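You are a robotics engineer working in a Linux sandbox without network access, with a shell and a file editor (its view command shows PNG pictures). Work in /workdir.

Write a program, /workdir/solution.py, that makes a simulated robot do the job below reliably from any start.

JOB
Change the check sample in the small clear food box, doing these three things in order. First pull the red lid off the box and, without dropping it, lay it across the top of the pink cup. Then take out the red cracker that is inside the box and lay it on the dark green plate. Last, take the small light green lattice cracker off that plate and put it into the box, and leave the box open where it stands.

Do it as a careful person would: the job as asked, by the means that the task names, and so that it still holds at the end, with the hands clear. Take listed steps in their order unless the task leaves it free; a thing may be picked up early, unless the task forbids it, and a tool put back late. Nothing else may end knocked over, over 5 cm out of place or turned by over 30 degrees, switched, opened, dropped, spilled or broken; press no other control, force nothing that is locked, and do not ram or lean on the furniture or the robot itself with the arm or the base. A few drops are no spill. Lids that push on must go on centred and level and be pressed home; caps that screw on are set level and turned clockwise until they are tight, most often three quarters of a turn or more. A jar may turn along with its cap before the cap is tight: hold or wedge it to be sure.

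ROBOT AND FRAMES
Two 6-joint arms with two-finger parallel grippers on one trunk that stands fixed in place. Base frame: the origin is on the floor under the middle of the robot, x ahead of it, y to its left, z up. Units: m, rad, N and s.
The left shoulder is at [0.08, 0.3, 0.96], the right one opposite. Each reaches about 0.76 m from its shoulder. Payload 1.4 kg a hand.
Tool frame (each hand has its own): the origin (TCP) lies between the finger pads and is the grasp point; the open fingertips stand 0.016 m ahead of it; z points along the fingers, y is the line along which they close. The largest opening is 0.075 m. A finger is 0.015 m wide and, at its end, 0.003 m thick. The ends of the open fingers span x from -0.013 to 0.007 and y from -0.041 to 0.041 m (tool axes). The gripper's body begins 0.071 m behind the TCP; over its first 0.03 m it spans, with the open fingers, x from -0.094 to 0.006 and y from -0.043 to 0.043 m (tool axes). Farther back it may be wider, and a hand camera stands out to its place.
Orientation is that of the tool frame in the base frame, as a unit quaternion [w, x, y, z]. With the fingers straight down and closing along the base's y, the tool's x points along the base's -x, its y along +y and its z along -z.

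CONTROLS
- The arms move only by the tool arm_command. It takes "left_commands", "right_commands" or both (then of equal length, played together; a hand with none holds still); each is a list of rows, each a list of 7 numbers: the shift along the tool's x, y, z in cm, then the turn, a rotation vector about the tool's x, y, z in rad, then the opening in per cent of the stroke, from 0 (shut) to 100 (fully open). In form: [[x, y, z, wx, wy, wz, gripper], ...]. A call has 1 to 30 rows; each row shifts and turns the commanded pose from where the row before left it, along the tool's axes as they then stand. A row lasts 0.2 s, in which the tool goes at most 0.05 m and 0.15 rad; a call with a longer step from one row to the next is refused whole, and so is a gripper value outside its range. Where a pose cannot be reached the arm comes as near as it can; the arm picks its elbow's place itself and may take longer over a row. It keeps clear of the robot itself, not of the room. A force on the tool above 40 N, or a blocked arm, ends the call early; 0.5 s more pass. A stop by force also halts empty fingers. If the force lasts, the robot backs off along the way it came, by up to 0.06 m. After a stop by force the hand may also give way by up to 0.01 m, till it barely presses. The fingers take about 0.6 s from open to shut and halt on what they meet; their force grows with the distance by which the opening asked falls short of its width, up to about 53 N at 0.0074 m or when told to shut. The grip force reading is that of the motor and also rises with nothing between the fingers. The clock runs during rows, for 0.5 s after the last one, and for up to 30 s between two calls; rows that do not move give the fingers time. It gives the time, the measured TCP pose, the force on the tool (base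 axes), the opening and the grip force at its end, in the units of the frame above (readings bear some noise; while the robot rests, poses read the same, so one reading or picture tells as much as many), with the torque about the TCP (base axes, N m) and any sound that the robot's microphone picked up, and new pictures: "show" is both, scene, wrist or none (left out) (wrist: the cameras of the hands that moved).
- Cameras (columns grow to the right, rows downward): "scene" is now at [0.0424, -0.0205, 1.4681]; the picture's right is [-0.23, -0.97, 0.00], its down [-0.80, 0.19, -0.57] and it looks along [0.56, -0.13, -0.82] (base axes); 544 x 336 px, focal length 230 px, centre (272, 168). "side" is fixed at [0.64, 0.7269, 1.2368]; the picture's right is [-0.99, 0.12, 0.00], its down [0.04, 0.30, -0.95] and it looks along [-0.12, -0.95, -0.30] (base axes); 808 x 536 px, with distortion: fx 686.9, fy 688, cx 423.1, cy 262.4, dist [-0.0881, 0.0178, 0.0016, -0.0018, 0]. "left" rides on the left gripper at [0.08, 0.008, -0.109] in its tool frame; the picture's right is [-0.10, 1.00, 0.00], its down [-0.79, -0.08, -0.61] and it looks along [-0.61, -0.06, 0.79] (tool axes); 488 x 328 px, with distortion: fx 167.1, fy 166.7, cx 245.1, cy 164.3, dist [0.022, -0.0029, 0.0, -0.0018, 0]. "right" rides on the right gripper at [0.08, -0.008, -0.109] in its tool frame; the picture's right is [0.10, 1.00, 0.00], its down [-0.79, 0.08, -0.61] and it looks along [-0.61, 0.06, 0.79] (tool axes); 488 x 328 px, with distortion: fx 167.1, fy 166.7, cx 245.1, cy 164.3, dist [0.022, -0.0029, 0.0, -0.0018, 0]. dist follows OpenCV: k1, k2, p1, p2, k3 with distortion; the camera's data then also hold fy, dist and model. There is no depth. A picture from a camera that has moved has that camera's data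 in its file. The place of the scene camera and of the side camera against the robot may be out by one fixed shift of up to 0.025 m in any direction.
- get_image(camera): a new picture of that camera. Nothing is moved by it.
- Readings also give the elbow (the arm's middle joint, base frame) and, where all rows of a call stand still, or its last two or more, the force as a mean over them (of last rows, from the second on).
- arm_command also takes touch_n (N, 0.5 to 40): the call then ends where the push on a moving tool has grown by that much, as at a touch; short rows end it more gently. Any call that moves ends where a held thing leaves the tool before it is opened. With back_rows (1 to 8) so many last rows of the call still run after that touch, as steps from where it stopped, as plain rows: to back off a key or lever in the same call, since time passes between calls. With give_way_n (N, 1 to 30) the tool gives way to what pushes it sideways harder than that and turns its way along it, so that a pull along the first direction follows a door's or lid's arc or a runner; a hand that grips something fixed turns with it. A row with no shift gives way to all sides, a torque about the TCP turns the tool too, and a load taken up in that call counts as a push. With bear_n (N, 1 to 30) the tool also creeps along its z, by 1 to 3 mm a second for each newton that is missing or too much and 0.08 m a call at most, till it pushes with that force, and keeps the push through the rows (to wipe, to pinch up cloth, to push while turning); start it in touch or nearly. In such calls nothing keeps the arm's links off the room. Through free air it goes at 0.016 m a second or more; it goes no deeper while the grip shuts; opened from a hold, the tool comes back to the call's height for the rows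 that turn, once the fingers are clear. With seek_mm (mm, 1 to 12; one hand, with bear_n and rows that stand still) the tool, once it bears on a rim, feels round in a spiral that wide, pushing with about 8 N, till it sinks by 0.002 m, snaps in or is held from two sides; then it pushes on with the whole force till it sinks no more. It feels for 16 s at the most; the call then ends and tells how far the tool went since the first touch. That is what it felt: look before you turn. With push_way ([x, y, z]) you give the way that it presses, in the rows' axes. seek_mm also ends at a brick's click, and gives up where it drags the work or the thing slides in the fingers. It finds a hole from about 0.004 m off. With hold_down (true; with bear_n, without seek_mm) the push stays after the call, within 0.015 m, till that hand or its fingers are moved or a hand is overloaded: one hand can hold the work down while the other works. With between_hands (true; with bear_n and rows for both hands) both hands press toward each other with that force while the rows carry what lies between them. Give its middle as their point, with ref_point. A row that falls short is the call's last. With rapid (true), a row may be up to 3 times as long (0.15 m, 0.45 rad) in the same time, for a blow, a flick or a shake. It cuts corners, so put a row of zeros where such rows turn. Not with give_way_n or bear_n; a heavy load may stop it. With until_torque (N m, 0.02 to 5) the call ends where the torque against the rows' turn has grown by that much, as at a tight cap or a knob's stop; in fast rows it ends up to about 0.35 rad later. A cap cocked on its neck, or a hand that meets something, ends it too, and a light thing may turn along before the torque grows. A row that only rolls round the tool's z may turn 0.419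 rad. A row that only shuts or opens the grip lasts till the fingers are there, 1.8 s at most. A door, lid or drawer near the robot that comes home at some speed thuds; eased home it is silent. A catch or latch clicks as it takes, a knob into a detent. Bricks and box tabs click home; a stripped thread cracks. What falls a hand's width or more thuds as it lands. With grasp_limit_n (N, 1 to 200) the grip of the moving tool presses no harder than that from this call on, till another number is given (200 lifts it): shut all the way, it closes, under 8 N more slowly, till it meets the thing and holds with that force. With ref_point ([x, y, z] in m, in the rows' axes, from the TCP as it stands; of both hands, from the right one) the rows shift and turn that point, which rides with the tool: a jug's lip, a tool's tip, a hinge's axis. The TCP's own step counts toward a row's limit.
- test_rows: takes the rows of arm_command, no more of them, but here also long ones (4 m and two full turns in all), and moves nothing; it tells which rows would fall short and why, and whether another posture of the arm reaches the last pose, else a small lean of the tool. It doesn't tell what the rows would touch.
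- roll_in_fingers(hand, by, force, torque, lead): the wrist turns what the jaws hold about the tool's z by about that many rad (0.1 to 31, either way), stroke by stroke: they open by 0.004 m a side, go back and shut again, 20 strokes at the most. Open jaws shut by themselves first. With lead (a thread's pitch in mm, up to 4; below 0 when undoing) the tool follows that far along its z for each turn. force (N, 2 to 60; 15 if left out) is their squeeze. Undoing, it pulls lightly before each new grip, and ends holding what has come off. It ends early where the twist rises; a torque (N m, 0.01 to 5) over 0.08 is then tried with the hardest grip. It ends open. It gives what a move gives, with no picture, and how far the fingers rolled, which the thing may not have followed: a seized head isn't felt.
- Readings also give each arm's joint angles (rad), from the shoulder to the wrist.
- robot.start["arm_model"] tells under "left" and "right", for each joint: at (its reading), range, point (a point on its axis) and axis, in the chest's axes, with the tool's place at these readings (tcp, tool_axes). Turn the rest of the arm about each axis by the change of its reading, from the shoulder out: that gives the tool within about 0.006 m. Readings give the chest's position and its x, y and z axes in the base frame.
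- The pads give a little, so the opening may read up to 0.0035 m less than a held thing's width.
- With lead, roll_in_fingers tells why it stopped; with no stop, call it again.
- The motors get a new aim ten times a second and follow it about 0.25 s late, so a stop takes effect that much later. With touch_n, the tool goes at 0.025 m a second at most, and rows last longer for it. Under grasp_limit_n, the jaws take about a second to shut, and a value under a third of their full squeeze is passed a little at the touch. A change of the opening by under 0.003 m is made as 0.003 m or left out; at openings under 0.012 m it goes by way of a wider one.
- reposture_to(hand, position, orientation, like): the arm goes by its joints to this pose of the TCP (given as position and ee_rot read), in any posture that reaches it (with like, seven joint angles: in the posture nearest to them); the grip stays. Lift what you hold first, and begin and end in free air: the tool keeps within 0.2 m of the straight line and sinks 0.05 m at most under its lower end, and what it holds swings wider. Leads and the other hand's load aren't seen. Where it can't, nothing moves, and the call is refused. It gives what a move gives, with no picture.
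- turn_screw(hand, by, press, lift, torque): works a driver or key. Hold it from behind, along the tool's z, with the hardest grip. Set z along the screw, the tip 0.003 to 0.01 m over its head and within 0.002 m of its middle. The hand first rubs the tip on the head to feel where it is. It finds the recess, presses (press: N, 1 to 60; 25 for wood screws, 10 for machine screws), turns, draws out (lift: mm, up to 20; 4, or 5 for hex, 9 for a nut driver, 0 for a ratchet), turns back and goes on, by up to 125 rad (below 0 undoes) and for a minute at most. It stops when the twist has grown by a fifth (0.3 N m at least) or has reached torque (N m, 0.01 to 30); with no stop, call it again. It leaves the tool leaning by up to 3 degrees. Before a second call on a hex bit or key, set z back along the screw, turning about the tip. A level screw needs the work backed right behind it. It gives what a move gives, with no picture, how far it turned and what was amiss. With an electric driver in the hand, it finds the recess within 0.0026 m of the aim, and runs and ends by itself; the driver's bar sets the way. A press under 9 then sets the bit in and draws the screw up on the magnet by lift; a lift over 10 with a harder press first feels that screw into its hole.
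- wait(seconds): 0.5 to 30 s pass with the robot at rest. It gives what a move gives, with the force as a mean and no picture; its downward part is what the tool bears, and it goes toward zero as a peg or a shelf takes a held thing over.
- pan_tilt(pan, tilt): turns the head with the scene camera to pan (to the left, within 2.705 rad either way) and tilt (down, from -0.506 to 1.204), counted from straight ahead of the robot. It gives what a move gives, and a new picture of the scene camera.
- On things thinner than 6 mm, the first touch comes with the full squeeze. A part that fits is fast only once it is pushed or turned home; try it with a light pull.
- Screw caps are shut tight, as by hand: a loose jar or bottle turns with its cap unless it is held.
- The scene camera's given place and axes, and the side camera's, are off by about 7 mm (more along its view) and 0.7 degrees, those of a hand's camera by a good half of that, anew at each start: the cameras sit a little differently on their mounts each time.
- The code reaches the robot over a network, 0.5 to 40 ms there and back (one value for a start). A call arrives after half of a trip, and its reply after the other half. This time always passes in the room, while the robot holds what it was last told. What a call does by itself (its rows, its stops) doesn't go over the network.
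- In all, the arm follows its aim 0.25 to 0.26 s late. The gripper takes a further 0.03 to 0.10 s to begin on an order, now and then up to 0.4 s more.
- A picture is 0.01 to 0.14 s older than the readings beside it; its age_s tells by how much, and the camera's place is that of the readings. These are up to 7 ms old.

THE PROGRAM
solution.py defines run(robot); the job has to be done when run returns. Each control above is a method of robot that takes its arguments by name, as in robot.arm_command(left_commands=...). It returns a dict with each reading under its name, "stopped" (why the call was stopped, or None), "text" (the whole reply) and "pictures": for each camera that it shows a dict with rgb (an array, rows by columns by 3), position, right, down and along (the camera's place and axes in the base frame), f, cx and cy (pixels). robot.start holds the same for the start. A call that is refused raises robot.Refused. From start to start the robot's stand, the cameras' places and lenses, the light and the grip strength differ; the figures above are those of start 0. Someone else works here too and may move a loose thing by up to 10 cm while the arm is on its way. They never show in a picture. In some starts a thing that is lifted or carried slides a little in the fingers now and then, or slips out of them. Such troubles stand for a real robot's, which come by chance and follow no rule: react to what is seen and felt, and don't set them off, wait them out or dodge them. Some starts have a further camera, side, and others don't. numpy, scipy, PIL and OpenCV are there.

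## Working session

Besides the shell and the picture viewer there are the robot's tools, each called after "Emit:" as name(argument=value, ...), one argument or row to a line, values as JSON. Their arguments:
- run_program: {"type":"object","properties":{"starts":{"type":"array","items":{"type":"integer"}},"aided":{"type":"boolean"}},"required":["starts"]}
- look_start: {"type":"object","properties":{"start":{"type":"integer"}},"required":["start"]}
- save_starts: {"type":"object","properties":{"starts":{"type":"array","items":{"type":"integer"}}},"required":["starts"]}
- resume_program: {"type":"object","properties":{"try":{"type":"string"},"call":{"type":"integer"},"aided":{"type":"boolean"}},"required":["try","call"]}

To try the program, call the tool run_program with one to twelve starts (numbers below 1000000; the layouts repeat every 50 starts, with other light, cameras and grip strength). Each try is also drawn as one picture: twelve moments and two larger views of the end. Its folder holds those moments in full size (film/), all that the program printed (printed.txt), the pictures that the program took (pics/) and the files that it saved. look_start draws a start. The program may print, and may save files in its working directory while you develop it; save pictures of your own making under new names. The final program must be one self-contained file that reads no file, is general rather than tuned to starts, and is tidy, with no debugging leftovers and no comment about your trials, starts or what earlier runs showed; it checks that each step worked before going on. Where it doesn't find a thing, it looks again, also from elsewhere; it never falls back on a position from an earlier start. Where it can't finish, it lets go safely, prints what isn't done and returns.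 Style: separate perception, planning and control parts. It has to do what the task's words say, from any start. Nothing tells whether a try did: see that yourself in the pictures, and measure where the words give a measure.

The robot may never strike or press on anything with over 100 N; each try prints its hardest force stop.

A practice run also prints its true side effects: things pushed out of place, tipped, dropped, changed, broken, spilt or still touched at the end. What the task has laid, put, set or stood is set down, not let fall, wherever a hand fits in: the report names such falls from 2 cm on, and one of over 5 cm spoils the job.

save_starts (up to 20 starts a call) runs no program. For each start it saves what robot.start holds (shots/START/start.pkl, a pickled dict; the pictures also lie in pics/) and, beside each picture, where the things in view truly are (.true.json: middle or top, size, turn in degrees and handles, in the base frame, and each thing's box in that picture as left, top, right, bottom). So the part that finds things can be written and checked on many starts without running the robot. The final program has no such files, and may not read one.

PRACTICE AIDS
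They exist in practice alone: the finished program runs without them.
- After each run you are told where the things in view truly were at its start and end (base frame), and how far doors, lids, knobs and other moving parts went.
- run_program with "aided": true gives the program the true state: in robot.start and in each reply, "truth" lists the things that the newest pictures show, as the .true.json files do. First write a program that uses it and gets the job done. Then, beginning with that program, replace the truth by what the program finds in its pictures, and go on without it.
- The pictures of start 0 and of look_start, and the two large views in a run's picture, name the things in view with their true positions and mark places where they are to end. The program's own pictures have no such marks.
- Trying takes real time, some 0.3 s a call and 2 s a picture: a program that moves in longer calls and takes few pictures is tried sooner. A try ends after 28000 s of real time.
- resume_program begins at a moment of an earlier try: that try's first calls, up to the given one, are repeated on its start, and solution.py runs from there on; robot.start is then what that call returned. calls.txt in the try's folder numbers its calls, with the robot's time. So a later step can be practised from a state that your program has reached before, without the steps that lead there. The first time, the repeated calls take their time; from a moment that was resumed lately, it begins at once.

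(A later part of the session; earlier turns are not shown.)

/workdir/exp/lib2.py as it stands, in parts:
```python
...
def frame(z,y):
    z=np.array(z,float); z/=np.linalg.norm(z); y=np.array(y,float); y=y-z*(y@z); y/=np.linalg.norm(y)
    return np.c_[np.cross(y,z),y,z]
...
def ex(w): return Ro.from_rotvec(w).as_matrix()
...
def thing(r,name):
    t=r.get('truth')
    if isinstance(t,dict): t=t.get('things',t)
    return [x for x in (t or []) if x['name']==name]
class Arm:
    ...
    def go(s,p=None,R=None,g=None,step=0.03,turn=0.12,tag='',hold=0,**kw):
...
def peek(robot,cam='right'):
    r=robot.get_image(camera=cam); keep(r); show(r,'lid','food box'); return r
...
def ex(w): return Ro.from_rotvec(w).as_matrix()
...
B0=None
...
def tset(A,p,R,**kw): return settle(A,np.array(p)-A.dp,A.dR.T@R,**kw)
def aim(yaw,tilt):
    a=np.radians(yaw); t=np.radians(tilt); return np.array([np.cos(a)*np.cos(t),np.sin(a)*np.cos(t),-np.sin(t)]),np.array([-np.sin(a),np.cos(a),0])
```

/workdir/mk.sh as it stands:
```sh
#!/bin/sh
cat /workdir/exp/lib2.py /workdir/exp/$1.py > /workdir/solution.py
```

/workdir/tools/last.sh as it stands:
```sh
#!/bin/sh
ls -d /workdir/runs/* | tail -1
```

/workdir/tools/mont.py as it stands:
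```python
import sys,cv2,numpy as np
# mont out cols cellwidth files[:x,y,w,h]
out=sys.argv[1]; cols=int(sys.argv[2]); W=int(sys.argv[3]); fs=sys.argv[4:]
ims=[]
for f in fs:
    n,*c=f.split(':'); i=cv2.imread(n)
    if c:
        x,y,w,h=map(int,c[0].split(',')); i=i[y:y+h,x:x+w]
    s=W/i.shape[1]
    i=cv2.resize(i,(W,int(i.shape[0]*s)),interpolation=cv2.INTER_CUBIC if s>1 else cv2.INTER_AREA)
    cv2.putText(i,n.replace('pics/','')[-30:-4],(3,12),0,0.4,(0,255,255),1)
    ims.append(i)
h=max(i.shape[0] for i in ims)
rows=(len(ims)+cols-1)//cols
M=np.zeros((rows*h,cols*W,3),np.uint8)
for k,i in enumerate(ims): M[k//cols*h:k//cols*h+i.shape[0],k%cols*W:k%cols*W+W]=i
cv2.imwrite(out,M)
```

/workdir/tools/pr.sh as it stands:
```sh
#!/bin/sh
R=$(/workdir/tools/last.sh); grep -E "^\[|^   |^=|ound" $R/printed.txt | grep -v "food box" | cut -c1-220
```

```bash
cd /workdir && tools/pr.sh; ls $(tools/last.sh)/pics | grep png | tr '\n' ' '
```

```text
[1] left  t=1.9 cmd [0.47 0.23 0.91] got [0.4691 0.2299 0.9116] d(mm) [-0.9 -0.1  1.6] rot [ 0.4 -0.4 -0.2] F [-9.5 -3.3 -0.4] w 0.0335 gf 0.0 stop None
[2] left  t=3.9 cmd [0.455 0.14  0.88 ] got [0.4566 0.1445 0.8762] d(mm) [ 1.6  4.5 -3.8] rot [2.2 0.9 0.1] F [ 4.2  1.7 -2.4] w 0.0335 gf 0.0 stop None
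   ! left hand out of reach, approached as far as the arm can: row 7 (row 7: the arm can't take that pose from this posture; short by 0.003 m and 0.035 rad)
[3] left fix t=4.6 cmd [0.455 0.14  0.88 ] got [0.4582 0.1398 0.89  ] d(mm) [ 3.2 -0.2 10. ] rot [-0.5 -2.   0.2] F [0.7 1.8 1.3] w 0.0335 gf 0.0 stop None
    calib left [-13.5  -1.9  -4.9] [ 1.3 -3.8  3.5] 0.23 93
[5] left  t=5.4 cmd [0.4685 0.1219 0.8669] got [0.4676 0.1208 0.8748] d(mm) [-0.9 -1.1  7.9] rot [-0.4 -1.   0.4] F [-3.6  2.   3.7] w 0.0335 gf 0.1 stop None
[6] left fix t=6.2 cmd [0.4694 0.123  0.8591] got [0.4698 0.1215 0.8664] d(mm) [ 0.4 -1.5  7.3] rot [-0.6 -1.2  0.2] F [-3.6 -0.5  0.6] w 0.0335 gf 0.0 stop None
    calib left [-7.9 -9.1 -6. ] [ 1.  -3.9  3.5] 0.13 108
[8] right  t=8.4 cmd [ 0.3  -0.2   0.95] got [ 0.2999 -0.2015  0.9504] d(mm) [-0.1 -1.5  0.4] rot [0.  0.6 0. ] F [ 4.5 -1.2  1.8] w 0.075 gf 0.0 stop None
[9] right  t=10.5 cmd [ 0.3845 -0.0046  0.9014] got [ 0.3833 -0.0072  0.9008] d(mm) [-1.2 -2.6 -0.6] rot [-0.   0.5  0.3] F [-0.9 -2.9  3.9] w 0.075 gf 0.0 stop None
[10] right fix t=11.2 cmd [ 0.3856 -0.002   0.9019] got [ 0.3848 -0.0039  0.9017] d(mm) [-0.8 -1.9 -0.2] rot [0.2 0.2 0.3] F [-0.1 -3.6  3.4] w 0.075 gf 0.0 stop None
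    calib right [  8.4  -8.7 -10.9] [-2.2  1.3  2.6] 0.17 195
[12] right  t=12.2 cmd [0.3853 0.008  0.8772] got [0.3844 0.0043 0.8764] d(mm) [-0.9 -3.7 -0.8] rot [-0.6  0.3  0.1] F [-1.3 -2.2  4.4] w 0.075 gf 0.1 stop None
[13] right fix t=12.9 cmd [0.3862 0.0116 0.878 ] got [0.3853 0.0088 0.8777] d(mm) [-0.9 -2.8 -0.3] rot [-0.7  0.3  0.3] F [-0.4 -2.7  1.8] w 0.075 gf 0.0 stop None
    calib right [  3.  -14.3 -15.9] [-1.1 -0.1  3.8] 0.56 122
[15] right  t=13.9 cmd [0.3907 0.0136 0.8323] got [0.39   0.0123 0.8332] d(mm) [-0.7 -1.3  0.9] rot [-0.2  0.   0.1] F [-2.6 -3.1  4.3] w 0.075 gf 0.1 stop None
[16] right fix t=14.7 cmd [0.3914 0.0149 0.8314] got [0.3907 0.0136 0.8318] d(mm) [-0.7 -1.3  0.4] rot [-0.4  0.1  0.4] F [-1.8 -2.9  3. ] w 0.075 gf 0.1 stop None
[17] right fix t=15.4 cmd [0.3914 0.0149 0.8319] got [0.3908 0.0135 0.832 ] d(mm) [-0.6 -1.4  0.1] rot [-0.3  0.2  0.5] F [-0.5 -1.3  2. ] w 0.075 gf 0.1 stop None
      lid [0.5, 0.03, 0.859] yaw 0.0 tilt 0 [0.851, 0.868]
      lid [0.5, 0.03, 0.859] yaw 0.0 tilt 0 [0.851, 0.868]
[20] right  t=17.5 cmd [0.4276 0.0289 0.8323] got [0.4259 0.028  0.8357] d(mm) [-1.7 -0.9  3.4] rot [ 0.8 -0.1 -0.5] F [-3.4 -3.4  3. ] w 0.075 gf 0.0 stop None
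[21] right fix t=18.2 cmd [0.4294 0.0298 0.8289] got [0.4281 0.0289 0.8327] d(mm) [-1.3 -0.9  3.8] rot [ 0.6 -0.1 -0.3] F [-3.1 -2.   2.4] w 0.075 gf 0.1 stop None
      lid [0.505, 0.034, 0.859] yaw 0.0 tilt 0 [0.851, 0.868]
      lid [0.505, 0.034, 0.859] yaw 0.0 tilt 0 [0.851, 0.868]
      lid [0.505, 0.034, 0.859] yaw 0.0 tilt 0 [0.851, 0.868]
[25] right  t=24.4 cmd [0.4294 0.0298 0.8289] got [0.4293 0.0297 0.8328] d(mm) [-0.1 -0.1  3.9] rot [ 0.3 -0.3 -0.4] F [-0.9 -0.4  1.3] w 0.0696 gf 10.7 stop None
      lid [0.509, 0.039, 0.86] yaw 4.0 tilt 0 [0.851, 0.868]
[27] right  t=25.7 cmd [0.4294 0.0298 0.8289] got [0.4294 0.0297 0.8325] d(mm) [ 0.  -0.1  3.6] rot [ 0.1 -0.2 -0.1] F [-1.  -0.2  1. ] w 0.0 gf 39.6 stop None
      lid [0.517, 0.076, 0.859] yaw 40.0 tilt 0 [0.851, 0.868]
000_left.png 000_right.png 000_scene.png 000_side.png 004_left.png 008_left.png 013_right.png 016_right.png 020_right.png 021_left.png 025_left.png 026_right.png 027_side.png 030_left.png 032_left.png 
```

```bash
cd /workdir && R=runs/018_start6/pics; python3 tools/mont.py view/a.png 3 490 $R/013_right.png $R/016_right.png $R/020_right.png $R/026_right.png $R/021_left.png $R/025_left.png $R/030_left.png $R/032_left.png $R/027_side.png
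```

```text
(no output)
```

View /workdir/view/a.png

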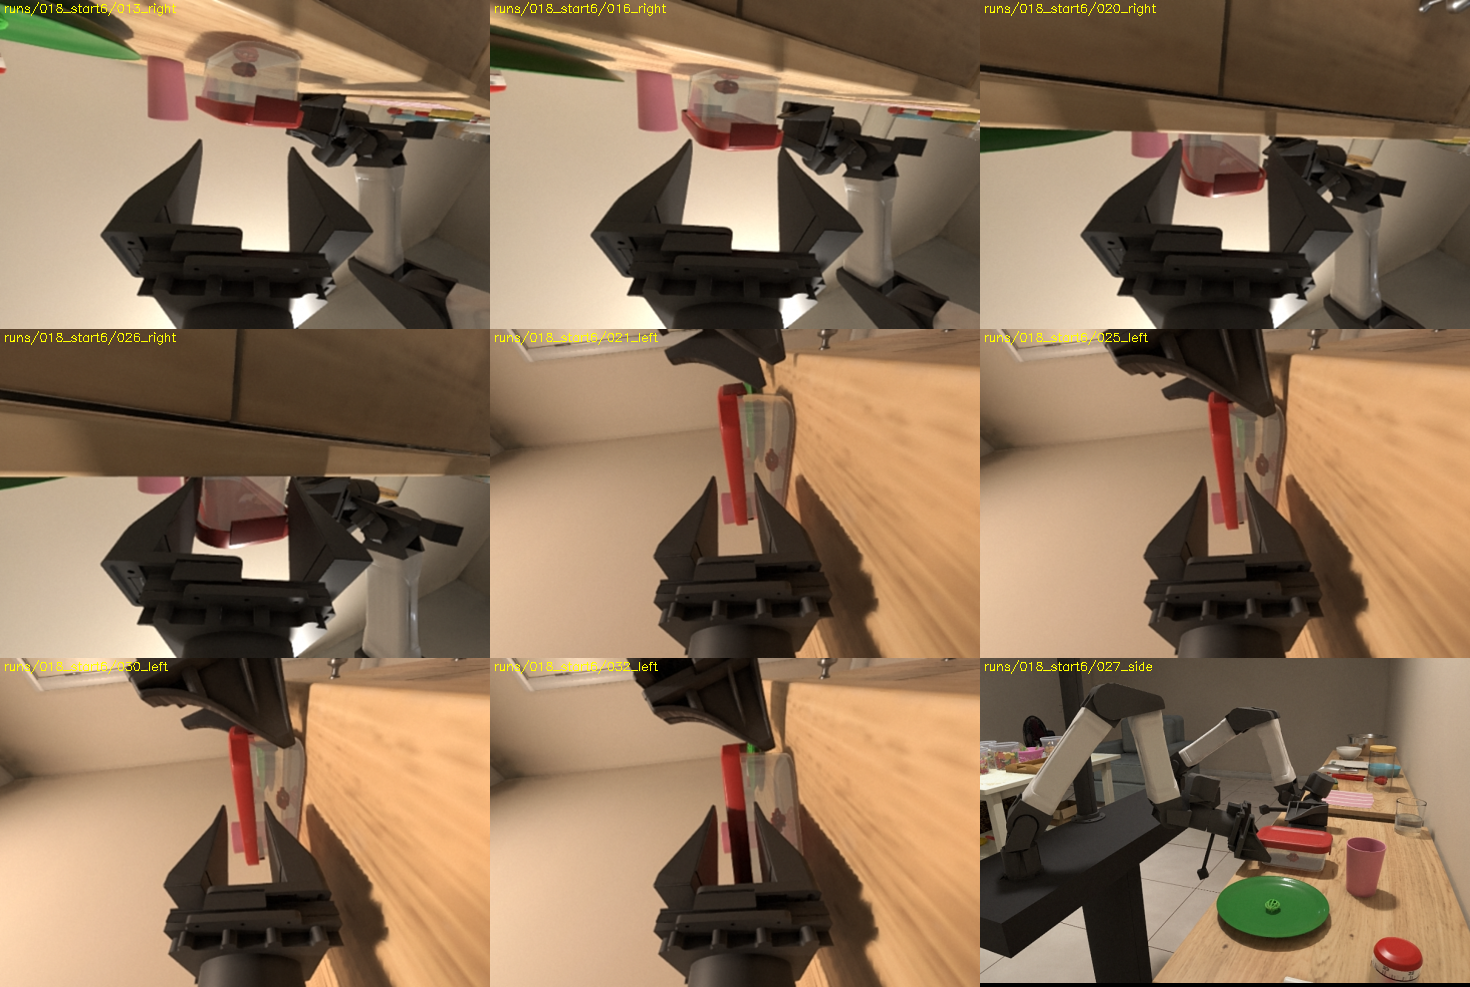

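```bash
cd /workdir && R=runs/018_start6/pics; python3 tools/mont.py view/a.png 3 490 $R/025_left.png:180,20,160,120 $R/030_left.png:180,20,160,120 $R/027_side.png:380,240,200,150; cat runs/018_start6/calls.txt | tr '\n' ';'
cat > exp/e15.py <<'E'
def run(robot):
    global B0
    L=Arm(robot,'left'); Rr=Arm(robot,'right')
    b=np.array([.5,.03,.8]); B0=b[:2]
    Rr.dp=np.array([8.4,-8.7,-10.9])*1e-3; Rr.dR=ex(np.radians([-2.2,1.3,2.6]))
    z,y=aim(22.5,13); O=frame(z,y); h=aim(22.5,0)[0]
    tip=b+[-0.055,-0.0095,0.0]; p=tip-0.016*z+[0,0,0.0125]
    tset(Rr,p-0.025*h,O,n=1); peek(robot,'left')
    for k in range(3):
        Rr.go(Rr.cp-[0,0,0.004]); peek(robot,'left')
    for k in range(5):
        Rr.go(Rr.cp+0.005*h); peek(robot,'left')
    peek(robot,'side')
    for g in (95,90,86,82,78):
        Rr.go(g=g,hold=2); peek(robot,'left')
    Rr.go(g=0,hold=3); peek(robot,'left')
E
./mk.sh e15
```

```text
1 1.9 s arm_command;2 3.9 s arm_command;3 4.6 s arm_command;4 4.6 s get_image;5 5.4 s arm_command;6 6.2 s arm_command;7 6.2 s get_image;8 8.4 s arm_command;9 10.5 s arm_command;10 11.2 s arm_command;11 11.2 s get_image;12 12.2 s arm_command;13 12.9 s arm_command;14 12.9 s get_image;15 13.9 s arm_command;16 14.7 s arm_command;17 15.4 s arm_command;18 15.4 s get_image;19 15.4 s get_image;20 17.5 s arm_command;21 18.2 s arm_command;22 18.2 s get_image;23 18.2 s get_image;24 18.2 s get_image;25 24.4 s arm_command;26 24.4 s get_image;27 25.7 s arm_command;28 25.7 s get_image;
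```

View /workdir/view/a.png

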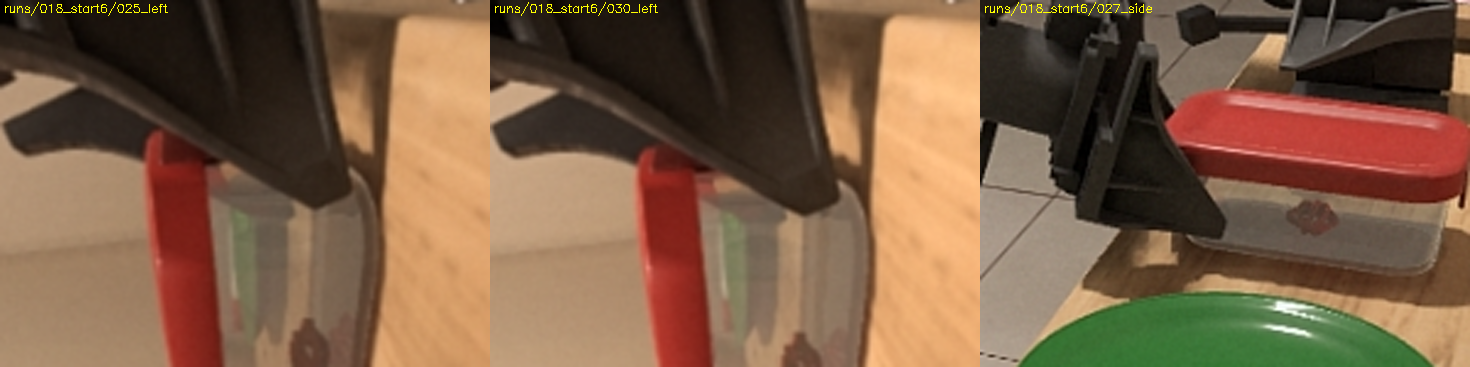

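Emit:
resume_program(
  try="runs/018_start6",
  call=19,
  aided=true,
)

```text
start 6: the program ran to its end; ended at 30 s after 32 calls; force stops 0; side effects: none; picture: runs/019_start6/film.png
truly, at the start (base frame, m): food box middle [0.5, 0.03, 0.83], turned 0.0 degrees; cracker middle [0.5, 0.03, 0.812], turned -90.0 degrees; side plate middle [0.51, -0.18, 0.81], turned -90.0 degrees; cracker middle [0.51, -0.18, 0.814], turned -90.0 degrees; marker pen middle [0.63, -0.351, 0.808], turned -90.0 degrees; lid middle [0.5, 0.03, 0.859], turned 0.0 degrees; marker cap middle [0.682, -0.351, 0.809], turned -90.0 degrees; top right chest drawer middle [0.554, -0.194, 0.644], slid to 0.0 (shut 0.0, open 0.343); top left chest drawer middle [0.554, 0.194, 0.644], slid to 0.0 (shut 0.0, open 0.343); dial middle [0.71, -0.3, 0.848], turned to 0.0 degrees (shut 0.0, open 355.0); kitchen timer middle [0.71, -0.3, 0.817], turned -90.0 degrees; plastic cup middle [0.66, -0.05, 0.85], turned -90.0 degrees; tumbler middle [0.78, 0.33, 0.846], turned -90.0 degrees; dish cloth middle [0.582, 0.638, 0.801], its own corners [[0.478, 0.747, 0.801], [0.472, 0.54, 0.801], [0.681, 0.533, 0.801], [0.686, 0.74, 0.802]], 100% lying open
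truly, at the end (base frame, m): food box middle [0.522, 0.039, 0.83], turned -2.0 degrees; cracker middle [0.519, 0.038, 0.812], turned -90.0 degrees; side plate middle [0.51, -0.18, 0.81], turned -90.0 degrees; cracker middle [0.51, -0.18, 0.814], turned -90.0 degrees; lid middle [0.522, 0.039, 0.859], turned -2.0 degrees; plastic cup middle [0.66, -0.05, 0.85], turned -90.0 degrees; top left chest drawer middle [0.554, 0.194, 0.644], slid to 0.0 (shut 0.0, open 0.343); top right chest drawer middle [0.554, -0.194, 0.644], slid to 0.0 (shut 0.0, open 0.343); tumbler middle [0.78, 0.33, 0.846], turned -90.0 degrees; marker pen middle [0.63, -0.351, 0.808], turned -90.0 degrees; kitchen timer middle [0.71, -0.3, 0.817], turned -90.0 degrees; dial middle [0.71, -0.3, 0.848], turned to 0.0 degrees (shut 0.0, open 355.0); middle left chest drawer middle [0.554, 0.194, 0.419], slid to 0.0 (shut 0.0, open 0.343); marker cap middle [0.682, -0.351, 0.809], turned -90.0 degrees
truly, parts that move: top right chest drawer slides from 0 (shut) to 343 (open) mm: 0 at the start, 0 to 0 on the way, 0 at the end; top left chest drawer slides from 0 (shut) to 343 (open) mm: 0 at the start, 0 to 0 on the way, 0 at the end; dial turns from 0 (shut) to 355 (open) degrees: 0 at the start, 0 to 0 on the way, 0 at the end; middle left chest drawer slides from 0 (shut) to 343 (open) mm: 0 at the start, 0 to 0 on the way, 0 at the end
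1.4 -1.  -0.6] F [-2.7 -2.5  3.2] w 0.075 gf 0.1 stop None
      lid [0.5, 0.03, 0.859] yaw 0.0 tilt 0 [0.851, 0.868]
      food box [0.5, 0.03, 0.83] yaw 0.0 tilt 0 [0.8, 0.861]
[18] right  t=22.6 cmd [0.424  0.0216 0.8138] got [0.4231 0.0254 0.8221] d(mm) [-0.9  3.8  8.3] rot [ 1.4 -1.1 -0.6] F [-2.8 -1.8  3.4] w 0.075 gf 0.2 stop None
      lid [0.5, 0.03, 0.859] yaw 0.0 tilt 0 [0.851, 0.868]
      food box [0.5, 0.03, 0.83] yaw 0.0 tilt 0 [0.8, 0.861]
      lid [0.5, 0.03, 0.859] yaw 0.0 tilt 0 [0.851, 0.868]
      food box [0.5, 0.03, 0.83] yaw 0.0 tilt 0 [0.8, 0.861]
[21] right  t=23.7 cmd [0.424  0.0216 0.8138] got [0.4235 0.0253 0.8223] d(mm) [-0.5  3.7  8.5] rot [ 1.5 -1.1 -0.7] F [-2.2 -1.1  2.1] w 0.0709 gf 0.1 stop None
      lid [0.5, 0.031, 0.859] yaw -1.0 tilt 0 [0.851, 0.868]
      food box [0.5, 0.031, 0.83] yaw -1.0 tilt 0 [0.8, 0.861]
[23] right  t=24.9 cmd [0.424  0.0216 0.8138] got [0.4236 0.0251 0.8223] d(mm) [-0.4  3.5  8.5] rot [ 1.6 -1.1 -0.8] F [-2.7 -1.4  2.2] w 0.068 gf 0.0 stop None
      lid [0.5, 0.032, 0.859] yaw -2.0 tilt 0 [0.851, 0.868]
      food box [0.5, 0.032, 0.83] yaw -2.0 tilt 0 [0.8, 0.861]
[25] right  t=26.0 cmd [0.424  0.0216 0.8138] got [0.4246 0.0249 0.822 ] d(mm) [0.6 3.3 8.2] rot [ 1.5 -1.1 -0.5] F [-3.8 -1.   2.6] w 0.0641 gf 10.6 stop None
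      lid [0.501, 0.032, 0.859] yaw -2.0 tilt 0 [0.851, 0.868]
      food box [0.501, 0.032, 0.83] yaw -2.0 tilt 0 [0.8, 0.861]
[27] right  t=27.1 cmd [0.424  0.0216 0.8138] got [0.4247 0.0247 0.822 ] d(mm) [0.7 3.1 8.2] rot [ 1.5 -1.1 -0.7] F [-2.4 -1.3  2.7] w 0.0617 gf 9.7 stop None
      lid [0.504, 0.034, 0.86] yaw -1.0 tilt 0 [0.851, 0.869]
      food box [0.503, 0.034, 0.831] yaw -1.0 tilt 0 [0.8, 0.861]
[29] right  t=28.4 cmd [0.424  0.0216 0.8138] got [0.4246 0.0251 0.823 ] d(mm) [0.6 3.5 9.2] rot [ 1.6 -1.2 -0.6] F [ 0.2  0.4 -0.2] w 0.0566 gf 0.0 stop stopped in row 2 (right hand): the held thing left the tool; the commanded pose is now the measured one
   ! stopped in row 2 (right hand): the held thing left the tool; the commanded pose is now the measured one
      lid [0.511, 0.036, 0.859] yaw -2.0 tilt 0 [0.851, 0.868]
      food box [0.511, 0.036, 0.83] yaw -2.0 tilt 0 [0.8, 0.861]
[31] right  t=30.2 cmd [0.4246 0.0251 0.823 ] got [0.4244 0.0253 0.8228] d(mm) [-0.2  0.2 -0.2] rot [0. 0. 0.] F [0.  0.5 2.3] w 0.0 gf 44.0 stop None
      lid [0.522, 0.039, 0.859] yaw -2.0 tilt 0 [0.851, 0.868]
      food box [0.522, 0.039, 0.83] yaw -2.0 tilt 0 [0.8, 0.861]
```

```bash
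cd /workdir && tools/pr.sh; R=$(tools/last.sh)/pics;  ls $R | grep png | tr '\n' ' '; F=($(ls $R/*left.png | tail -12)); python3 tools/mont.py view/a.png 3 490 ${F[1]}:180,20,160,120 ${F[5]}:180,20,160,120 $(ls $R/*side.png | tail -1):380,240,200,150 ${F[7]}:180,20,160,120 ${F[9]}:180,20,160,120 ${F[11]}:180,20,160,120
```

```text
[1] right  t=16.1 cmd [0.3991 0.0137 0.827 ] got [0.3973 0.0153 0.8282] d(mm) [-1.8  1.6  1.2] rot [ 0.3  0.1 -0.6] F [-2.1  1.2  5.6] w 0.075 gf 0.0 stop None
[2] right fix t=16.8 cmd [0.4009 0.012  0.8258] got [0.4002 0.0135 0.8276] d(mm) [-0.7  1.5  1.8] rot [ 0.3 -0.2 -0.7] F [-1.7  0.3  3.2] w 0.075 gf 0.0 stop None
      lid [0.5, 0.03, 0.859] yaw 0.0 tilt 0 [0.851, 0.868]
[4] right  t=17.6 cmd [0.4009 0.012  0.8218] got [0.3997 0.0128 0.8229] d(mm) [-1.2  0.8  1.1] rot [ 0.2 -0.  -0.8] F [-1.  -1.4  2.5] w 0.075 gf 0.1 stop None
      lid [0.5, 0.03, 0.859] yaw 0.0 tilt 0 [0.851, 0.868]
[6] right  t=18.3 cmd [0.4009 0.012  0.8178] got [0.4001 0.0136 0.8223] d(mm) [-0.8  1.6  4.5] rot [ 0.6 -0.4 -0.7] F [-2.6 -2.4  6.9] w 0.075 gf 0.1 stop None
      lid [0.5, 0.03, 0.859] yaw 0.0 tilt 0 [0.851, 0.868]
[8] right  t=19.0 cmd [0.4009 0.012  0.8138] got [0.4006 0.0143 0.8216] d(mm) [-0.3  2.3  7.8] rot [ 1.3 -0.9 -0.7] F [-2.7 -2.7  4.8] w 0.075 gf 0.1 stop None
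      lid [0.5, 0.03, 0.859] yaw 0.0 tilt 0 [0.851, 0.868]
[10] right  t=19.7 cmd [0.4055 0.0139 0.8138] got [0.4048 0.0171 0.8215] d(mm) [-0.7  3.2  7.7] rot [ 1.6 -0.9 -0.6] F [-2.4 -1.1  3.6] w 0.075 gf 0.0 stop None
      lid [0.5, 0.03, 0.859] yaw 0.0 tilt 0 [0.851, 0.868]
[12] right  t=20.4 cmd [0.4101 0.0159 0.8138] got [0.4097 0.0192 0.8215] d(mm) [-0.4  3.3  7.7] rot [ 1.5 -0.9 -0.7] F [-3.2 -0.7  2.8] w 0.075 gf 0.0 stop None
      lid [0.5, 0.03, 0.859] yaw 0.0 tilt 0 [0.851, 0.868]
[14] right  t=21.1 cmd [0.4148 0.0178 0.8138] got [0.4143 0.0214 0.8216] d(mm) [-0.5  3.6  7.8] rot [ 1.5 -0.9 -0.7] F [-2.1 -1.8  3.6] w 0.075 gf 0.1 stop None
      lid [0.5, 0.03, 0.859] yaw 0.0 tilt 0 [0.851, 0.868]
[16] right  t=21.9 cmd [0.4194 0.0197 0.8138] got [0.4186 0.0228 0.8217] d(mm) [-0.8  3.1  7.9] rot [ 1.4 -1.  -0.6] F [-2.7 -2.5  3.2] w 0.075 gf 0.1 stop None
      lid [0.5, 0.03, 0.859] yaw 0.0 tilt 0 [0.851, 0.868]
[18] right  t=22.6 cmd [0.424  0.0216 0.8138] got [0.4231 0.0254 0.8221] d(mm) [-0.9  3.8  8.3] rot [ 1.4 -1.1 -0.6] F [-2.8 -1.8  3.4] w 0.075 gf 0.2 stop None
      lid [0.5, 0.03, 0.859] yaw 0.0 tilt 0 [0.851, 0.868]
      lid [0.5, 0.03, 0.859] yaw 0.0 tilt 0 [0.851, 0.868]
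[21] right  t=23.7 cmd [0.424  0.0216 0.8138] got [0.4235 0.0253 0.8223] d(mm) [-0.5  3.7  8.5] rot [ 1.5 -1.1 -0.7] F [-2.2 -1.1  2.1] w 0.0709 gf 0.1 stop None
      lid [0.5, 0.031, 0.859] yaw -1.0 tilt 0 [0.851, 0.868]
[23] right  t=24.9 cmd [0.424  0.0216 0.8138] got [0.4236 0.0251 0.8223] d(mm) [-0.4  3.5  8.5] rot [ 1.6 -1.1 -0.8] F [-2.7 -1.4  2.2] w 0.068 gf 0.0 stop None
      lid [0.5, 0.032, 0.859] yaw -2.0 tilt 0 [0.851, 0.868]
[25] right  t=26.0 cmd [0.424  0.0216 0.8138] got [0.4246 0.0249 0.822 ] d(mm) [0.6 3.3 8.2] rot [ 1.5 -1.1 -0.5] F [-3.8 -1.   2.6] w 0.0641 gf 10.6 stop None
      lid [0.501, 0.032, 0.859] yaw -2.0 tilt 0 [0.851, 0.868]
[27] right  t=27.1 cmd [0.424  0.0216 0.8138] got [0.4247 0.0247 0.822 ] d(mm) [0.7 3.1 8.2] rot [ 1.5 -1.1 -0.7] F [-2.4 -1.3  2.7] w 0.0617 gf 9.7 stop None
      lid [0.504, 0.034, 0.86] yaw -1.0 tilt 0 [0.851, 0.869]
[29] right  t=28.4 cmd [0.424  0.0216 0.8138] got [0.4246 0.0251 0.823 ] d(mm) [0.6 3.5 9.2] rot [ 1.6 -1.2 -0.6] F [ 0.2  0.4 -0.2] w 0.0566 gf 0.0 stop stopped in row 2 (right hand): the held thing left the tool; the c
   ! stopped in row 2 (right hand): the held thing left the tool; the commanded pose is now the measured one
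      lid [0.511, 0.036, 0.859] yaw -2.0 tilt 0 [0.851, 0.868]
[31] right  t=30.2 cmd [0.4246 0.0251 0.823 ] got [0.4244 0.0253 0.8228] d(mm) [-0.2  0.2 -0.2] rot [0. 0. 0.] F [0.  0.5 2.3] w 0.0 gf 44.0 stop None
      lid [0.522, 0.039, 0.859] yaw -2.0 tilt 0 [0.851, 0.868]
022_left.png 026_left.png 028_left.png 030_left.png 032_left.png 034_left.png 036_left.png 039_left.png 041_left.png 043_left.png 044_side.png 046_left.png 048_left.png 050_left.png 053_left.png 055_left.png 057_left.png 
```

View /workdir/view/a.png

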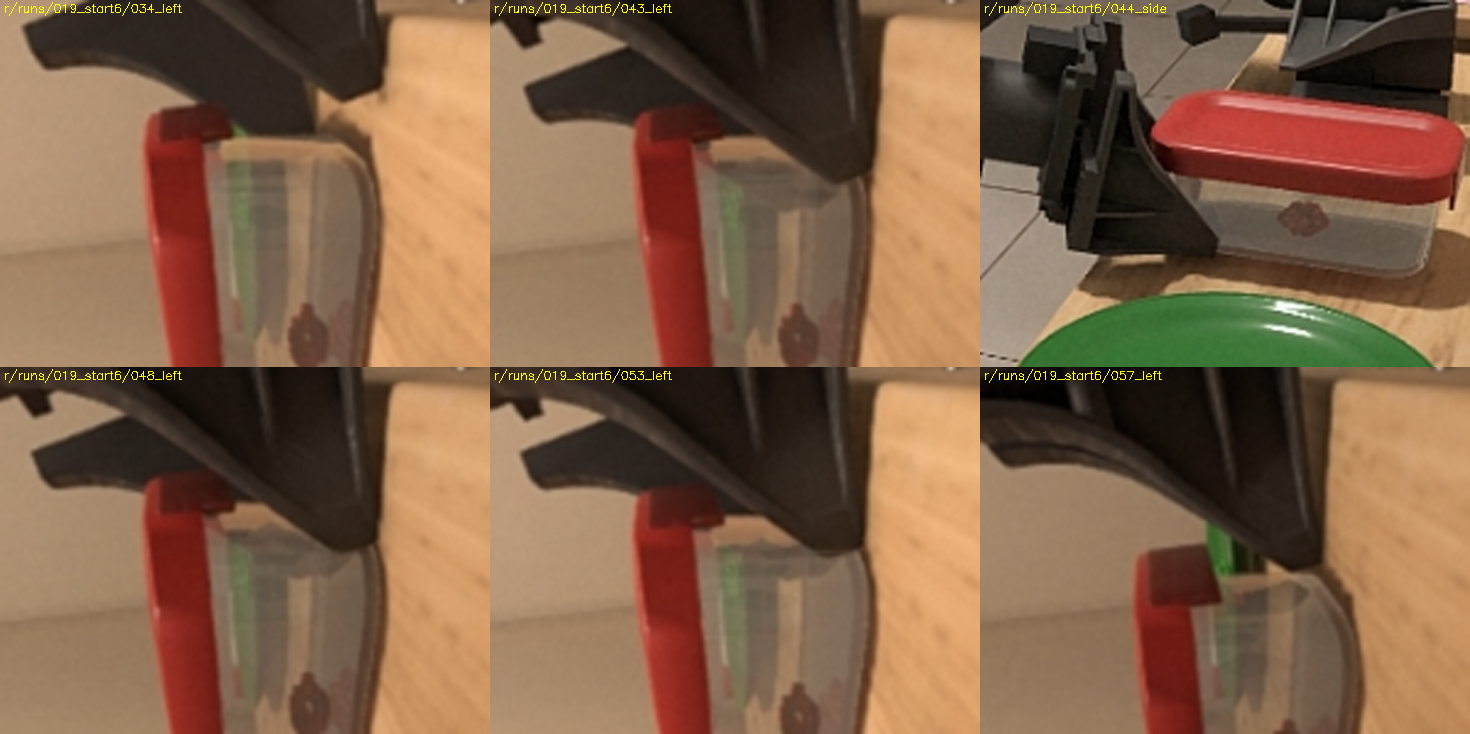

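```bash
cd /workdir && for r in 010 011 012; do echo == $r; grep -E "^\[|^   " runs/${r}_start6/printed.txt | grep -v "food box" | cut -c1-190 | tail -22; done; cat exp/e8.py; ls runs/012_start6/pics runs/013_start6/pics | grep png | tr '\n' ' '
```

```text
== 010
[1] right  t=15.1 cmd [0.4047 0.0306 0.8261] got [0.405  0.0294 0.8266] d(mm) [ 0.3 -1.2  0.5] rot [-0.3  0.  -0.2] F [-2.1 -1.8  2.9] w 0.075 gf 0.1 stop None
      lid [0.5, 0.03, 0.859] yaw 0.0 tilt 0 [0.851, 0.868]
[3] right  t=16.2 cmd [0.4117 0.0306 0.8261] got [0.4124 0.0298 0.8268] d(mm) [ 0.7 -0.8  0.7] rot [-0.1  0.  -0.2] F [-2.4 -1.   2.2] w 0.075 gf 0.0 stop None
      lid [0.5, 0.03, 0.859] yaw 0.0 tilt 0 [0.851, 0.868]
[5] right  t=17.4 cmd [0.4187 0.0306 0.8261] got [0.4195 0.0305 0.8277] d(mm) [ 0.8 -0.1  1.6] rot [ 0.1 -0.2 -0.2] F [-1.8 -3.3  2.9] w 0.075 gf 0.1 stop None
      lid [0.5, 0.03, 0.859] yaw 0.0 tilt 0 [0.851, 0.868]
[7] right  t=18.5 cmd [0.4257 0.0306 0.8261] got [0.4251 0.0318 0.8274] d(mm) [-0.6  1.2  1.3] rot [ 0.2 -0.1  0.1] F [-3.4 -2.4  2.7] w 0.075 gf 0.0 stop None
      lid [0.502, 0.029, 0.859] yaw 0.0 tilt 0 [0.851, 0.868]
[9] right  t=19.6 cmd [0.4327 0.0306 0.8261] got [0.4328 0.0313 0.8282] d(mm) [0.1 0.7 2.1] rot [ 0.4 -0.2 -0.1] F [-2.9 -2.6  1.2] w 0.075 gf 0.1 stop None
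      lid [0.509, 0.028, 0.859] yaw -1.0 tilt 0 [0.851, 0.868]
      lid [0.509, 0.028, 0.859] yaw -1.0 tilt 0 [0.851, 0.868]
[12] right  t=21.1 cmd [0.4327 0.0306 0.8261] got [0.4348 0.031  0.8281] d(mm) [2.1 0.4 2. ] rot [ 0.2 -0.2 -0. ] F [-0.7  0.2  0.9] w 0.0 gf 39.7 stop None
      lid [0.567, 0.051, 0.859] yaw 32.0 tilt 0 [0.851, 0.868]
      lid [0.567, 0.051, 0.859] yaw 32.0 tilt 0 [0.851, 0.868]
      lid [0.567, 0.051, 0.859] yaw 32.0 tilt 0 [0.851, 0.868]
== 011
[25] left  t=28.0 cmd [0.5011 0.0757 0.8227] got [0.4986 0.0731 0.8217] d(mm) [-2.5 -2.6 -1. ] rot [ 0.5  0.4 -0.2] F [-5.  -1.1  1.3] w 0.0 gf 43.2 stop None
[26] left  t=28.9 cmd [0.5011 0.1257 0.8427] got [0.4995 0.1249 0.8403] d(mm) [-1.6 -0.8 -2.4] rot [ 0.9  0.5 -0.1] F [-5.1 -1.8  0.7] w 0.0 gf 42.5 stop None
[27] right  t=30.8 cmd [ 0.3  -0.15  0.93] got [ 0.2998 -0.1508  0.9307] d(mm) [-0.2 -0.8  0.7] rot [-0.1  0.6  0.2] F [2.2 1.8 1.8] w 0.0 gf 41.1 stop None
[28] right  t=32.5 cmd [ 0.35  -0.009  0.9  ] got [ 0.3486 -0.0119  0.9   ] d(mm) [-1.4 -2.9  0. ] rot [-0.2  0.4  0. ] F [-1.4 -5.5  2.3] w 0.0 gf 41.0 stop None
[29] right  t=33.4 cmd [ 0.375 -0.009  0.868] got [ 0.3726 -0.0104  0.8695] d(mm) [-2.4 -1.4  1.5] rot [-0.3  0.1 -0.2] F [-3.5 -2.8  2.5] w 0.0 gf 41.4 stop None
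[30] right fix t=34.1 cmd [ 0.3774 -0.0076  0.8665] got [ 0.3743 -0.0098  0.8667] d(mm) [-3.1 -2.2  0.2] rot [-0.3  0.3  0. ] F [-2.3 -1.6  2.8] w 0.0 gf 41.3 stop None
[31] right fix t=34.8 cmd [ 0.3781 -0.0068  0.8678] got [ 0.3756 -0.0083  0.868 ] d(mm) [-2.5 -1.5  0.2] rot [-0.1  0.1  0.2] F [-1.2 -0.7 -0.1] w 0.0 gf 41.8 stop None
[32] right  t=37.5 cmd [ 0.4101 -0.0068  0.8678] got [ 0.408  -0.0073  0.8697] d(mm) [-2.1 -0.5  1.9] rot [ 0.2 -0.2  0.1] F [-3.5 -1.5  2.4] w 0.0 gf 40.6 stop None
      lid [0.519, -0.009, 0.859] yaw -1.0 tilt 0 [0.851, 0.868]
[34] right  t=38.3 cmd [ 0.3801 -0.0068  0.8678] got [ 0.3816 -0.0078  0.8629] d(mm) [ 1.5 -1.  -4.9] rot [-0.6  0.4  0.4] F [ 3.1  2.6 -3.1] w 0.0 gf 41.5 stop None
[35] right  t=39.2 cmd [ 0.394 -0.009  0.826] got [ 0.3923 -0.0109  0.8289] d(mm) [-1.7 -1.9  2.9] rot [-0.  -0.  -0.2] F [-2.  -2.3  4.8] w 0.0 gf 41.4 stop None
[36] right fix t=39.9 cmd [ 0.3957 -0.0071  0.8231] got [ 0.3939 -0.0089  0.8247] d(mm) [-1.8 -1.8  1.6] rot [-0.1 -0.1 -0.2] F [-2.8 -0.9  3. ] w 0.0 gf 41.5 stop None
[37] right fix t=40.6 cmd [ 0.3958 -0.0072  0.8244] got [ 0.394  -0.0088  0.8249] d(mm) [-1.8 -1.6  0.5] rot [-0.3 -0.1 -0.2] F [-1.1 -0.2  1.2] w 0.0 gf 41.1 stop None
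[38] right  t=44.1 cmd [ 0.4398 -0.0072  0.8244] got [ 0.4388 -0.006   0.8288] d(mm) [-1.   1.2  4.4] rot [ 0.6 -0.6 -0.1] F [-3.1 -2.2  1.7] w 0.0 gf 41.1 stop None
      lid [0.538, -0.008, 0.859] yaw -1.0 tilt 0 [0.851, 0.868]
[40] right  t=44.8 cmd [ 0.4098 -0.0072  0.8244] got [ 0.4131 -0.0084  0.8216] d(mm) [ 3.3 -1.2 -2.8] rot [-0.4  0.1 -0.3] F [ 2.7  1.3 -0.7] w 0.0 gf 41.1 stop None
[41] right  t=45.5 cmd [ 0.413 -0.008  0.818] got [ 0.4143 -0.0084  0.822 ] d(mm) [ 1.3 -0.4  4. ] rot [ 0.2 -0.3 -0.1] F [-1.4 -1.1  3.4] w 0.0 gf 41.3 stop None
[42] right fix t=46.2 cmd [ 0.4117 -0.0076  0.814 ] got [ 0.4137 -0.0077  0.8208] d(mm) [ 2.  -0.1  6.8] rot [ 0.7 -0.6 -0.3] F [-2.5 -2.7  3.1] w 0.0 gf 41.8 stop None
[43] right fix t=47.0 cmd [ 0.411  -0.0079  0.8112] got [ 0.4144 -0.0077  0.8205] d(mm) [3.4 0.2 9.3] rot [ 1.2 -1.  -0.6] F [-2.3 -3.3  3.5] w 0.0 gf 41.1 stop None
[44] right  t=50.5 cmd [ 0.456  -0.0079  0.8112] got [ 0.4534 -0.0019  0.8208] d(mm) [-2.6  6.   9.6] rot [ 1.5 -0.9  0.3] F [-5.  -1.6  3.6] w 0.0 gf 41.2 stop None
      lid [0.552, -0.007, 0.859] yaw 0.0 tilt 0 [0.851, 0.868]
[46] right  t=51.2 cmd [ 0.426  -0.0079  0.8112] got [ 0.4342 -0.0047  0.8209] d(mm) [8.2 3.2 9.7] rot [ 2.2 -1.3 -0.5] F [ 4.1  1.4 -1.7] w 0.0 gf 41.0 stop None
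== 012
[1] right  t=23.5 cmd [0.4328 0.0313 0.8282] got [0.4333 0.0315 0.8271] d(mm) [ 0.5  0.2 -1.1] rot [-0.4  0.1  0.1] F [-2.7 -1.3  2.2] w 0.0659 gf 3.8 stop None
      lid [0.516, 0.025, 0.859] yaw -8.0 tilt 0 [0.851, 0.868]
[3] right  t=24.9 cmd [0.4328 0.0313 0.8282] got [0.4334 0.0315 0.8271] d(mm) [ 0.6  0.2 -1.1] rot [-0.4  0.1  0.1] F [-1.2 -2.5  0.3] w 0.0659 gf 3.8 stop None
      lid [0.516, 0.025, 0.859] yaw -8.0 tilt 0 [0.851, 0.868]
[5] right  t=26.2 cmd [0.4328 0.0313 0.8282] got [0.4335 0.0315 0.8271] d(mm) [ 0.7  0.2 -1.1] rot [-0.4  0.1  0.1] F [-1.8 -1.7  2.4] w 0.0655 gf 9.0 stop None
      lid [0.516, 0.025, 0.859] yaw -8.0 tilt 0 [0.851, 0.868]
[7] right  t=27.5 cmd [0.4328 0.0313 0.8282] got [0.4337 0.0314 0.8273] d(mm) [ 0.9  0.1 -0.9] rot [-0.6 -0.1  0.2] F [-1.2 -0.5  1.6] w 0.0649 gf 19.9 stop None
      lid [0.516, 0.026, 0.859] yaw -8.0 tilt 0 [0.851, 0.868]
[9] right  t=28.8 cmd [0.4328 0.0313 0.8282] got [0.4338 0.0314 0.8272] d(mm) [ 1.   0.1 -1. ] rot [-0.6 -0.1  0.1] F [-1.9 -2.   2.6] w 0.0647 gf 32.8 stop None
      lid [0.517, 0.026, 0.86] yaw -7.0 tilt 0 [0.851, 0.868]
def run(robot):
    L=Arm(robot,'left'); Rr=Arm(robot,'right')
    for n in (3,6,12,20,35):
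        Rr.go(g=0,hold=3,grasp_limit_n=n); peek(robot,'left')
        if Rr.w<0.05: break
030_right.png 032_left.png 035_left.png 037_left.png 039_left.png 041_left.png 043_left.png 047_left.png 049_left.png 051_left.png 054_left.png 056_left.png 058_left.png 060_left.png 062_left.png 065_left.png 066_side.png 
```

```bash
cd /workdir && cat > exp/e16.py <<'E'
def lidpose(robot):
    r=robot.get_image(camera='left'); t=thing(r,'lid')[0]; print('    lid',t['centre'],t['yaw'],t['tilt'],t['foot_top_z']); return np.array([*t['centre'][:2],.8]),t['yaw']
def trial(robot,Rr,beta,tilt,s,dz):
    b,yaw=lidpose(robot); Z=ex([0,0,np.radians(yaw)])
    Bp=np.array([-0.073+s,0.014+s,0]); Ap=np.array([Bp[0]+(0.052+s)*np.tan(np.radians(beta)),-0.038,0])
    print('=== beta',beta,'tilt',tilt,'A',Ap,'B',Bp,'w',np.linalg.norm(Ap-Bp))
    z,y=aim(beta+yaw,tilt); O=frame(z,y); h=aim(beta+yaw,0)[0]
    p=b+Z@(Ap+Bp)/2-0.016*z+[0,0,0.0095+dz]
    Rr.go(g=100,hold=2)
    tset(Rr,p-0.025*h,O,n=1)
    tset(Rr,p,O,n=1,step=0.006); lidpose(robot)
    for n in (3,10,25,200):
        Rr.go(g=0,hold=2,grasp_limit_n=n); lidpose(robot)
        if Rr.w<0.045: break
def run(robot):
    Rr=Arm(robot,'right')
    Rr.dp=np.array([8.4,-8.7,-11.5])*1e-3; Rr.dR=ex(np.radians([-2.2,1.3,2.6]))
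    trial(robot,Rr,15,11,0.011,0.003)
    trial(robot,Rr,20,11,0.008,0.003)
E
./mk.sh e16
```

```text
(no output)
```

Emit:
resume_program(
  try="runs/018_start6",
  call=19,
  aided=true,
)

```text
start 6: the program ran to its end; ended at 41 s after 30 calls; force stops 0; side effects: none; picture: runs/020_start6/film.png
truly, at the start (base frame, m): food box middle [0.5, 0.03, 0.83], turned 0.0 degrees; cracker middle [0.5, 0.03, 0.812], turned -90.0 degrees; side plate middle [0.51, -0.18, 0.81], turned -90.0 degrees; cracker middle [0.51, -0.18, 0.814], turned -90.0 degrees; marker pen middle [0.63, -0.351, 0.808], turned -90.0 degrees; lid middle [0.5, 0.03, 0.859], turned 0.0 degrees; marker cap middle [0.682, -0.351, 0.809], turned -90.0 degrees; top right chest drawer middle [0.554, -0.194, 0.644], slid to 0.0 (shut 0.0, open 0.343); top left chest drawer middle [0.554, 0.194, 0.644], slid to 0.0 (shut 0.0, open 0.343); dial middle [0.71, -0.3, 0.848], turned to 0.0 degrees (shut 0.0, open 355.0); kitchen timer middle [0.71, -0.3, 0.817], turned -90.0 degrees; plastic cup middle [0.66, -0.05, 0.85], turned -90.0 degrees; tumbler middle [0.78, 0.33, 0.846], turned -90.0 degrees; dish cloth middle [0.582, 0.638, 0.801], its own corners [[0.478, 0.747, 0.801], [0.472, 0.54, 0.801], [0.681, 0.533, 0.801], [0.686, 0.74, 0.802]], 100% lying open
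truly, at the end (base frame, m): food box middle [0.522, 0.041, 0.83], turned -1.0 degrees; cracker middle [0.52, 0.041, 0.812], turned -92.0 degrees; side plate middle [0.51, -0.18, 0.81], turned -90.0 degrees; cracker middle [0.51, -0.18, 0.814], turned -90.0 degrees; lid middle [0.522, 0.041, 0.859], turned -1.0 degrees; plastic cup middle [0.66, -0.05, 0.85], turned -90.0 degrees; top left chest drawer middle [0.554, 0.194, 0.644], slid to 0.0 (shut 0.0, open 0.343); top right chest drawer middle [0.554, -0.194, 0.644], slid to 0.0 (shut 0.0, open 0.343); tumbler middle [0.78, 0.33, 0.846], turned -90.0 degrees; marker pen middle [0.63, -0.351, 0.808], turned -90.0 degrees; kitchen timer middle [0.71, -0.3, 0.817], turned -90.0 degrees; dial middle [0.71, -0.3, 0.848], turned to 0.0 degrees (shut 0.0, open 355.0); middle left chest drawer middle [0.554, 0.194, 0.419], slid to 0.0 (shut 0.0, open 0.343); marker cap middle [0.682, -0.351, 0.809], turned -90.0 degrees
truly, parts that move: top right chest drawer slides from 0 (shut) to 343 (open) mm: 0 at the start, 0 to 0 on the way, 0 at the end; top left chest drawer slides from 0 (shut) to 343 (open) mm: 0 at the start, 0 to 0 on the way, 0 at the end; dial turns from 0 (shut) to 355 (open) degrees: 0 at the start, 0 to 0 on the way, 0 at the end; middle left chest drawer slides from 0 (shut) to 343 (open) mm: 0 at the start, 0 to 0 on the way, 0 at the end
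.851, 0.87]
[8] right  t=29.1 cmd [0.4232 0.027  0.8223] got [0.4229 0.0277 0.825 ] d(mm) [-0.3  0.7  2.7] rot [ 0.5 -0.4 -0.6] F [-2.6 -1.4  0.8] w 0.0649 gf 22.0 stop None
    lid [0.502, 0.035, 0.86] 4.0 2 [0.851, 0.87]
[9] right  t=30.2 cmd [0.4232 0.027  0.8223] got [0.4232 0.0277 0.825 ] d(mm) [-0.   0.7  2.7] rot [ 0.5 -0.4 -0.6] F [-1.9 -2.   0.7] w 0.0645 gf 54.8 stop None
    lid [0.502, 0.035, 0.86] 4.0 2 [0.851, 0.87]
    lid [0.502, 0.035, 0.86] 4.0 2 [0.851, 0.87]
=== beta 20 tilt 11 A [-0.0432 -0.038   0.    ] B [-0.065  0.022  0.   ] w 0.06385066634855473
[10] right  t=31.6 cmd [0.4232 0.027  0.8223] got [0.4233 0.0277 0.825 ] d(mm) [0.1 0.7 2.7] rot [ 0.5 -0.4 -0.7] F [-2.3 -0.4  0.9] w 0.0745 gf 0.1 stop None
[11] right  t=32.5 cmd [0.403  0.0154 0.8271] got [0.4031 0.0164 0.8231] d(mm) [ 0.1  1.  -4. ] rot [ 0.1  0.  -1. ] F [ 2.1  3.1 -3.3] w 0.0745 gf 0.0 stop None
[12] right fix t=33.2 cmd [0.4029 0.0144 0.831 ] got [0.4025 0.0161 0.8267] d(mm) [-0.4  1.7 -4.3] rot [-0.  -0.  -0.4] F [ 0.5  2.4 -2.2] w 0.0745 gf 0.1 stop None
[13] right  t=34.7 cmd [0.4259 0.0256 0.8271] got [0.4256 0.0276 0.832 ] d(mm) [-0.3  2.   4.9] rot [ 0.7 -0.5 -0.2] F [-2.5 -3.6  0.9] w 0.0745 gf 0.1 stop None
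[14] right fix t=35.4 cmd [0.4261 0.0235 0.8221] got [0.4246 0.0249 0.8244] d(mm) [-1.5  1.4  2.3] rot [ 0.7 -0.4 -0.5] F [-1.4 -0.4  3. ] w 0.0745 gf 0.1 stop None
    lid [0.503, 0.036, 0.859] 4.0 0 [0.851, 0.868]
[15] right  t=37.3 cmd [0.4261 0.0235 0.8221] got [0.4253 0.0247 0.8229] d(mm) [-0.8  1.2  0.8] rot [ 0.4  0.  -0.4] F [-1.6 -0.7  2.1] w 0.0627 gf 6.4 stop None
    lid [0.503, 0.038, 0.859] 3.0 0 [0.851, 0.868]
[16] right  t=38.5 cmd [0.4261 0.0235 0.8221] got [0.4253 0.0247 0.8229] d(mm) [-0.8  1.2  0.8] rot [ 0.4  0.  -0.4] F [-1.5 -0.1  2.8] w 0.0627 gf 6.8 stop None
    lid [0.503, 0.038, 0.859] 3.0 0 [0.851, 0.868]
[17] right  t=39.4 cmd [0.4261 0.0235 0.8221] got [0.4254 0.0249 0.8229] d(mm) [-0.7  1.4  0.8] rot [ 0.5  0.  -0.3] F [-0.3  0.7 -0.1] w 0.0483 gf 0.1 stop stopped in row 3 (right hand): the held thing left the tool; the commanded pose is now the measured one
   ! stopped in row 3 (right hand): the held thing left the tool; the commanded pose is now the measured one
    lid [0.513, 0.04, 0.859] 0.0 0 [0.851, 0.868]
[18] right  t=40.5 cmd [0.4254 0.0249 0.8229] got [0.4253 0.0249 0.8228] d(mm) [-0.1  0.  -0.1] rot [-0.1 -0.  -0.1] F [ 0.3 -0.7  0. ] w 0.0 gf 43.9 stop None
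    lid [0.522, 0.041, 0.859] -1.0 0 [0.851, 0.868]
```

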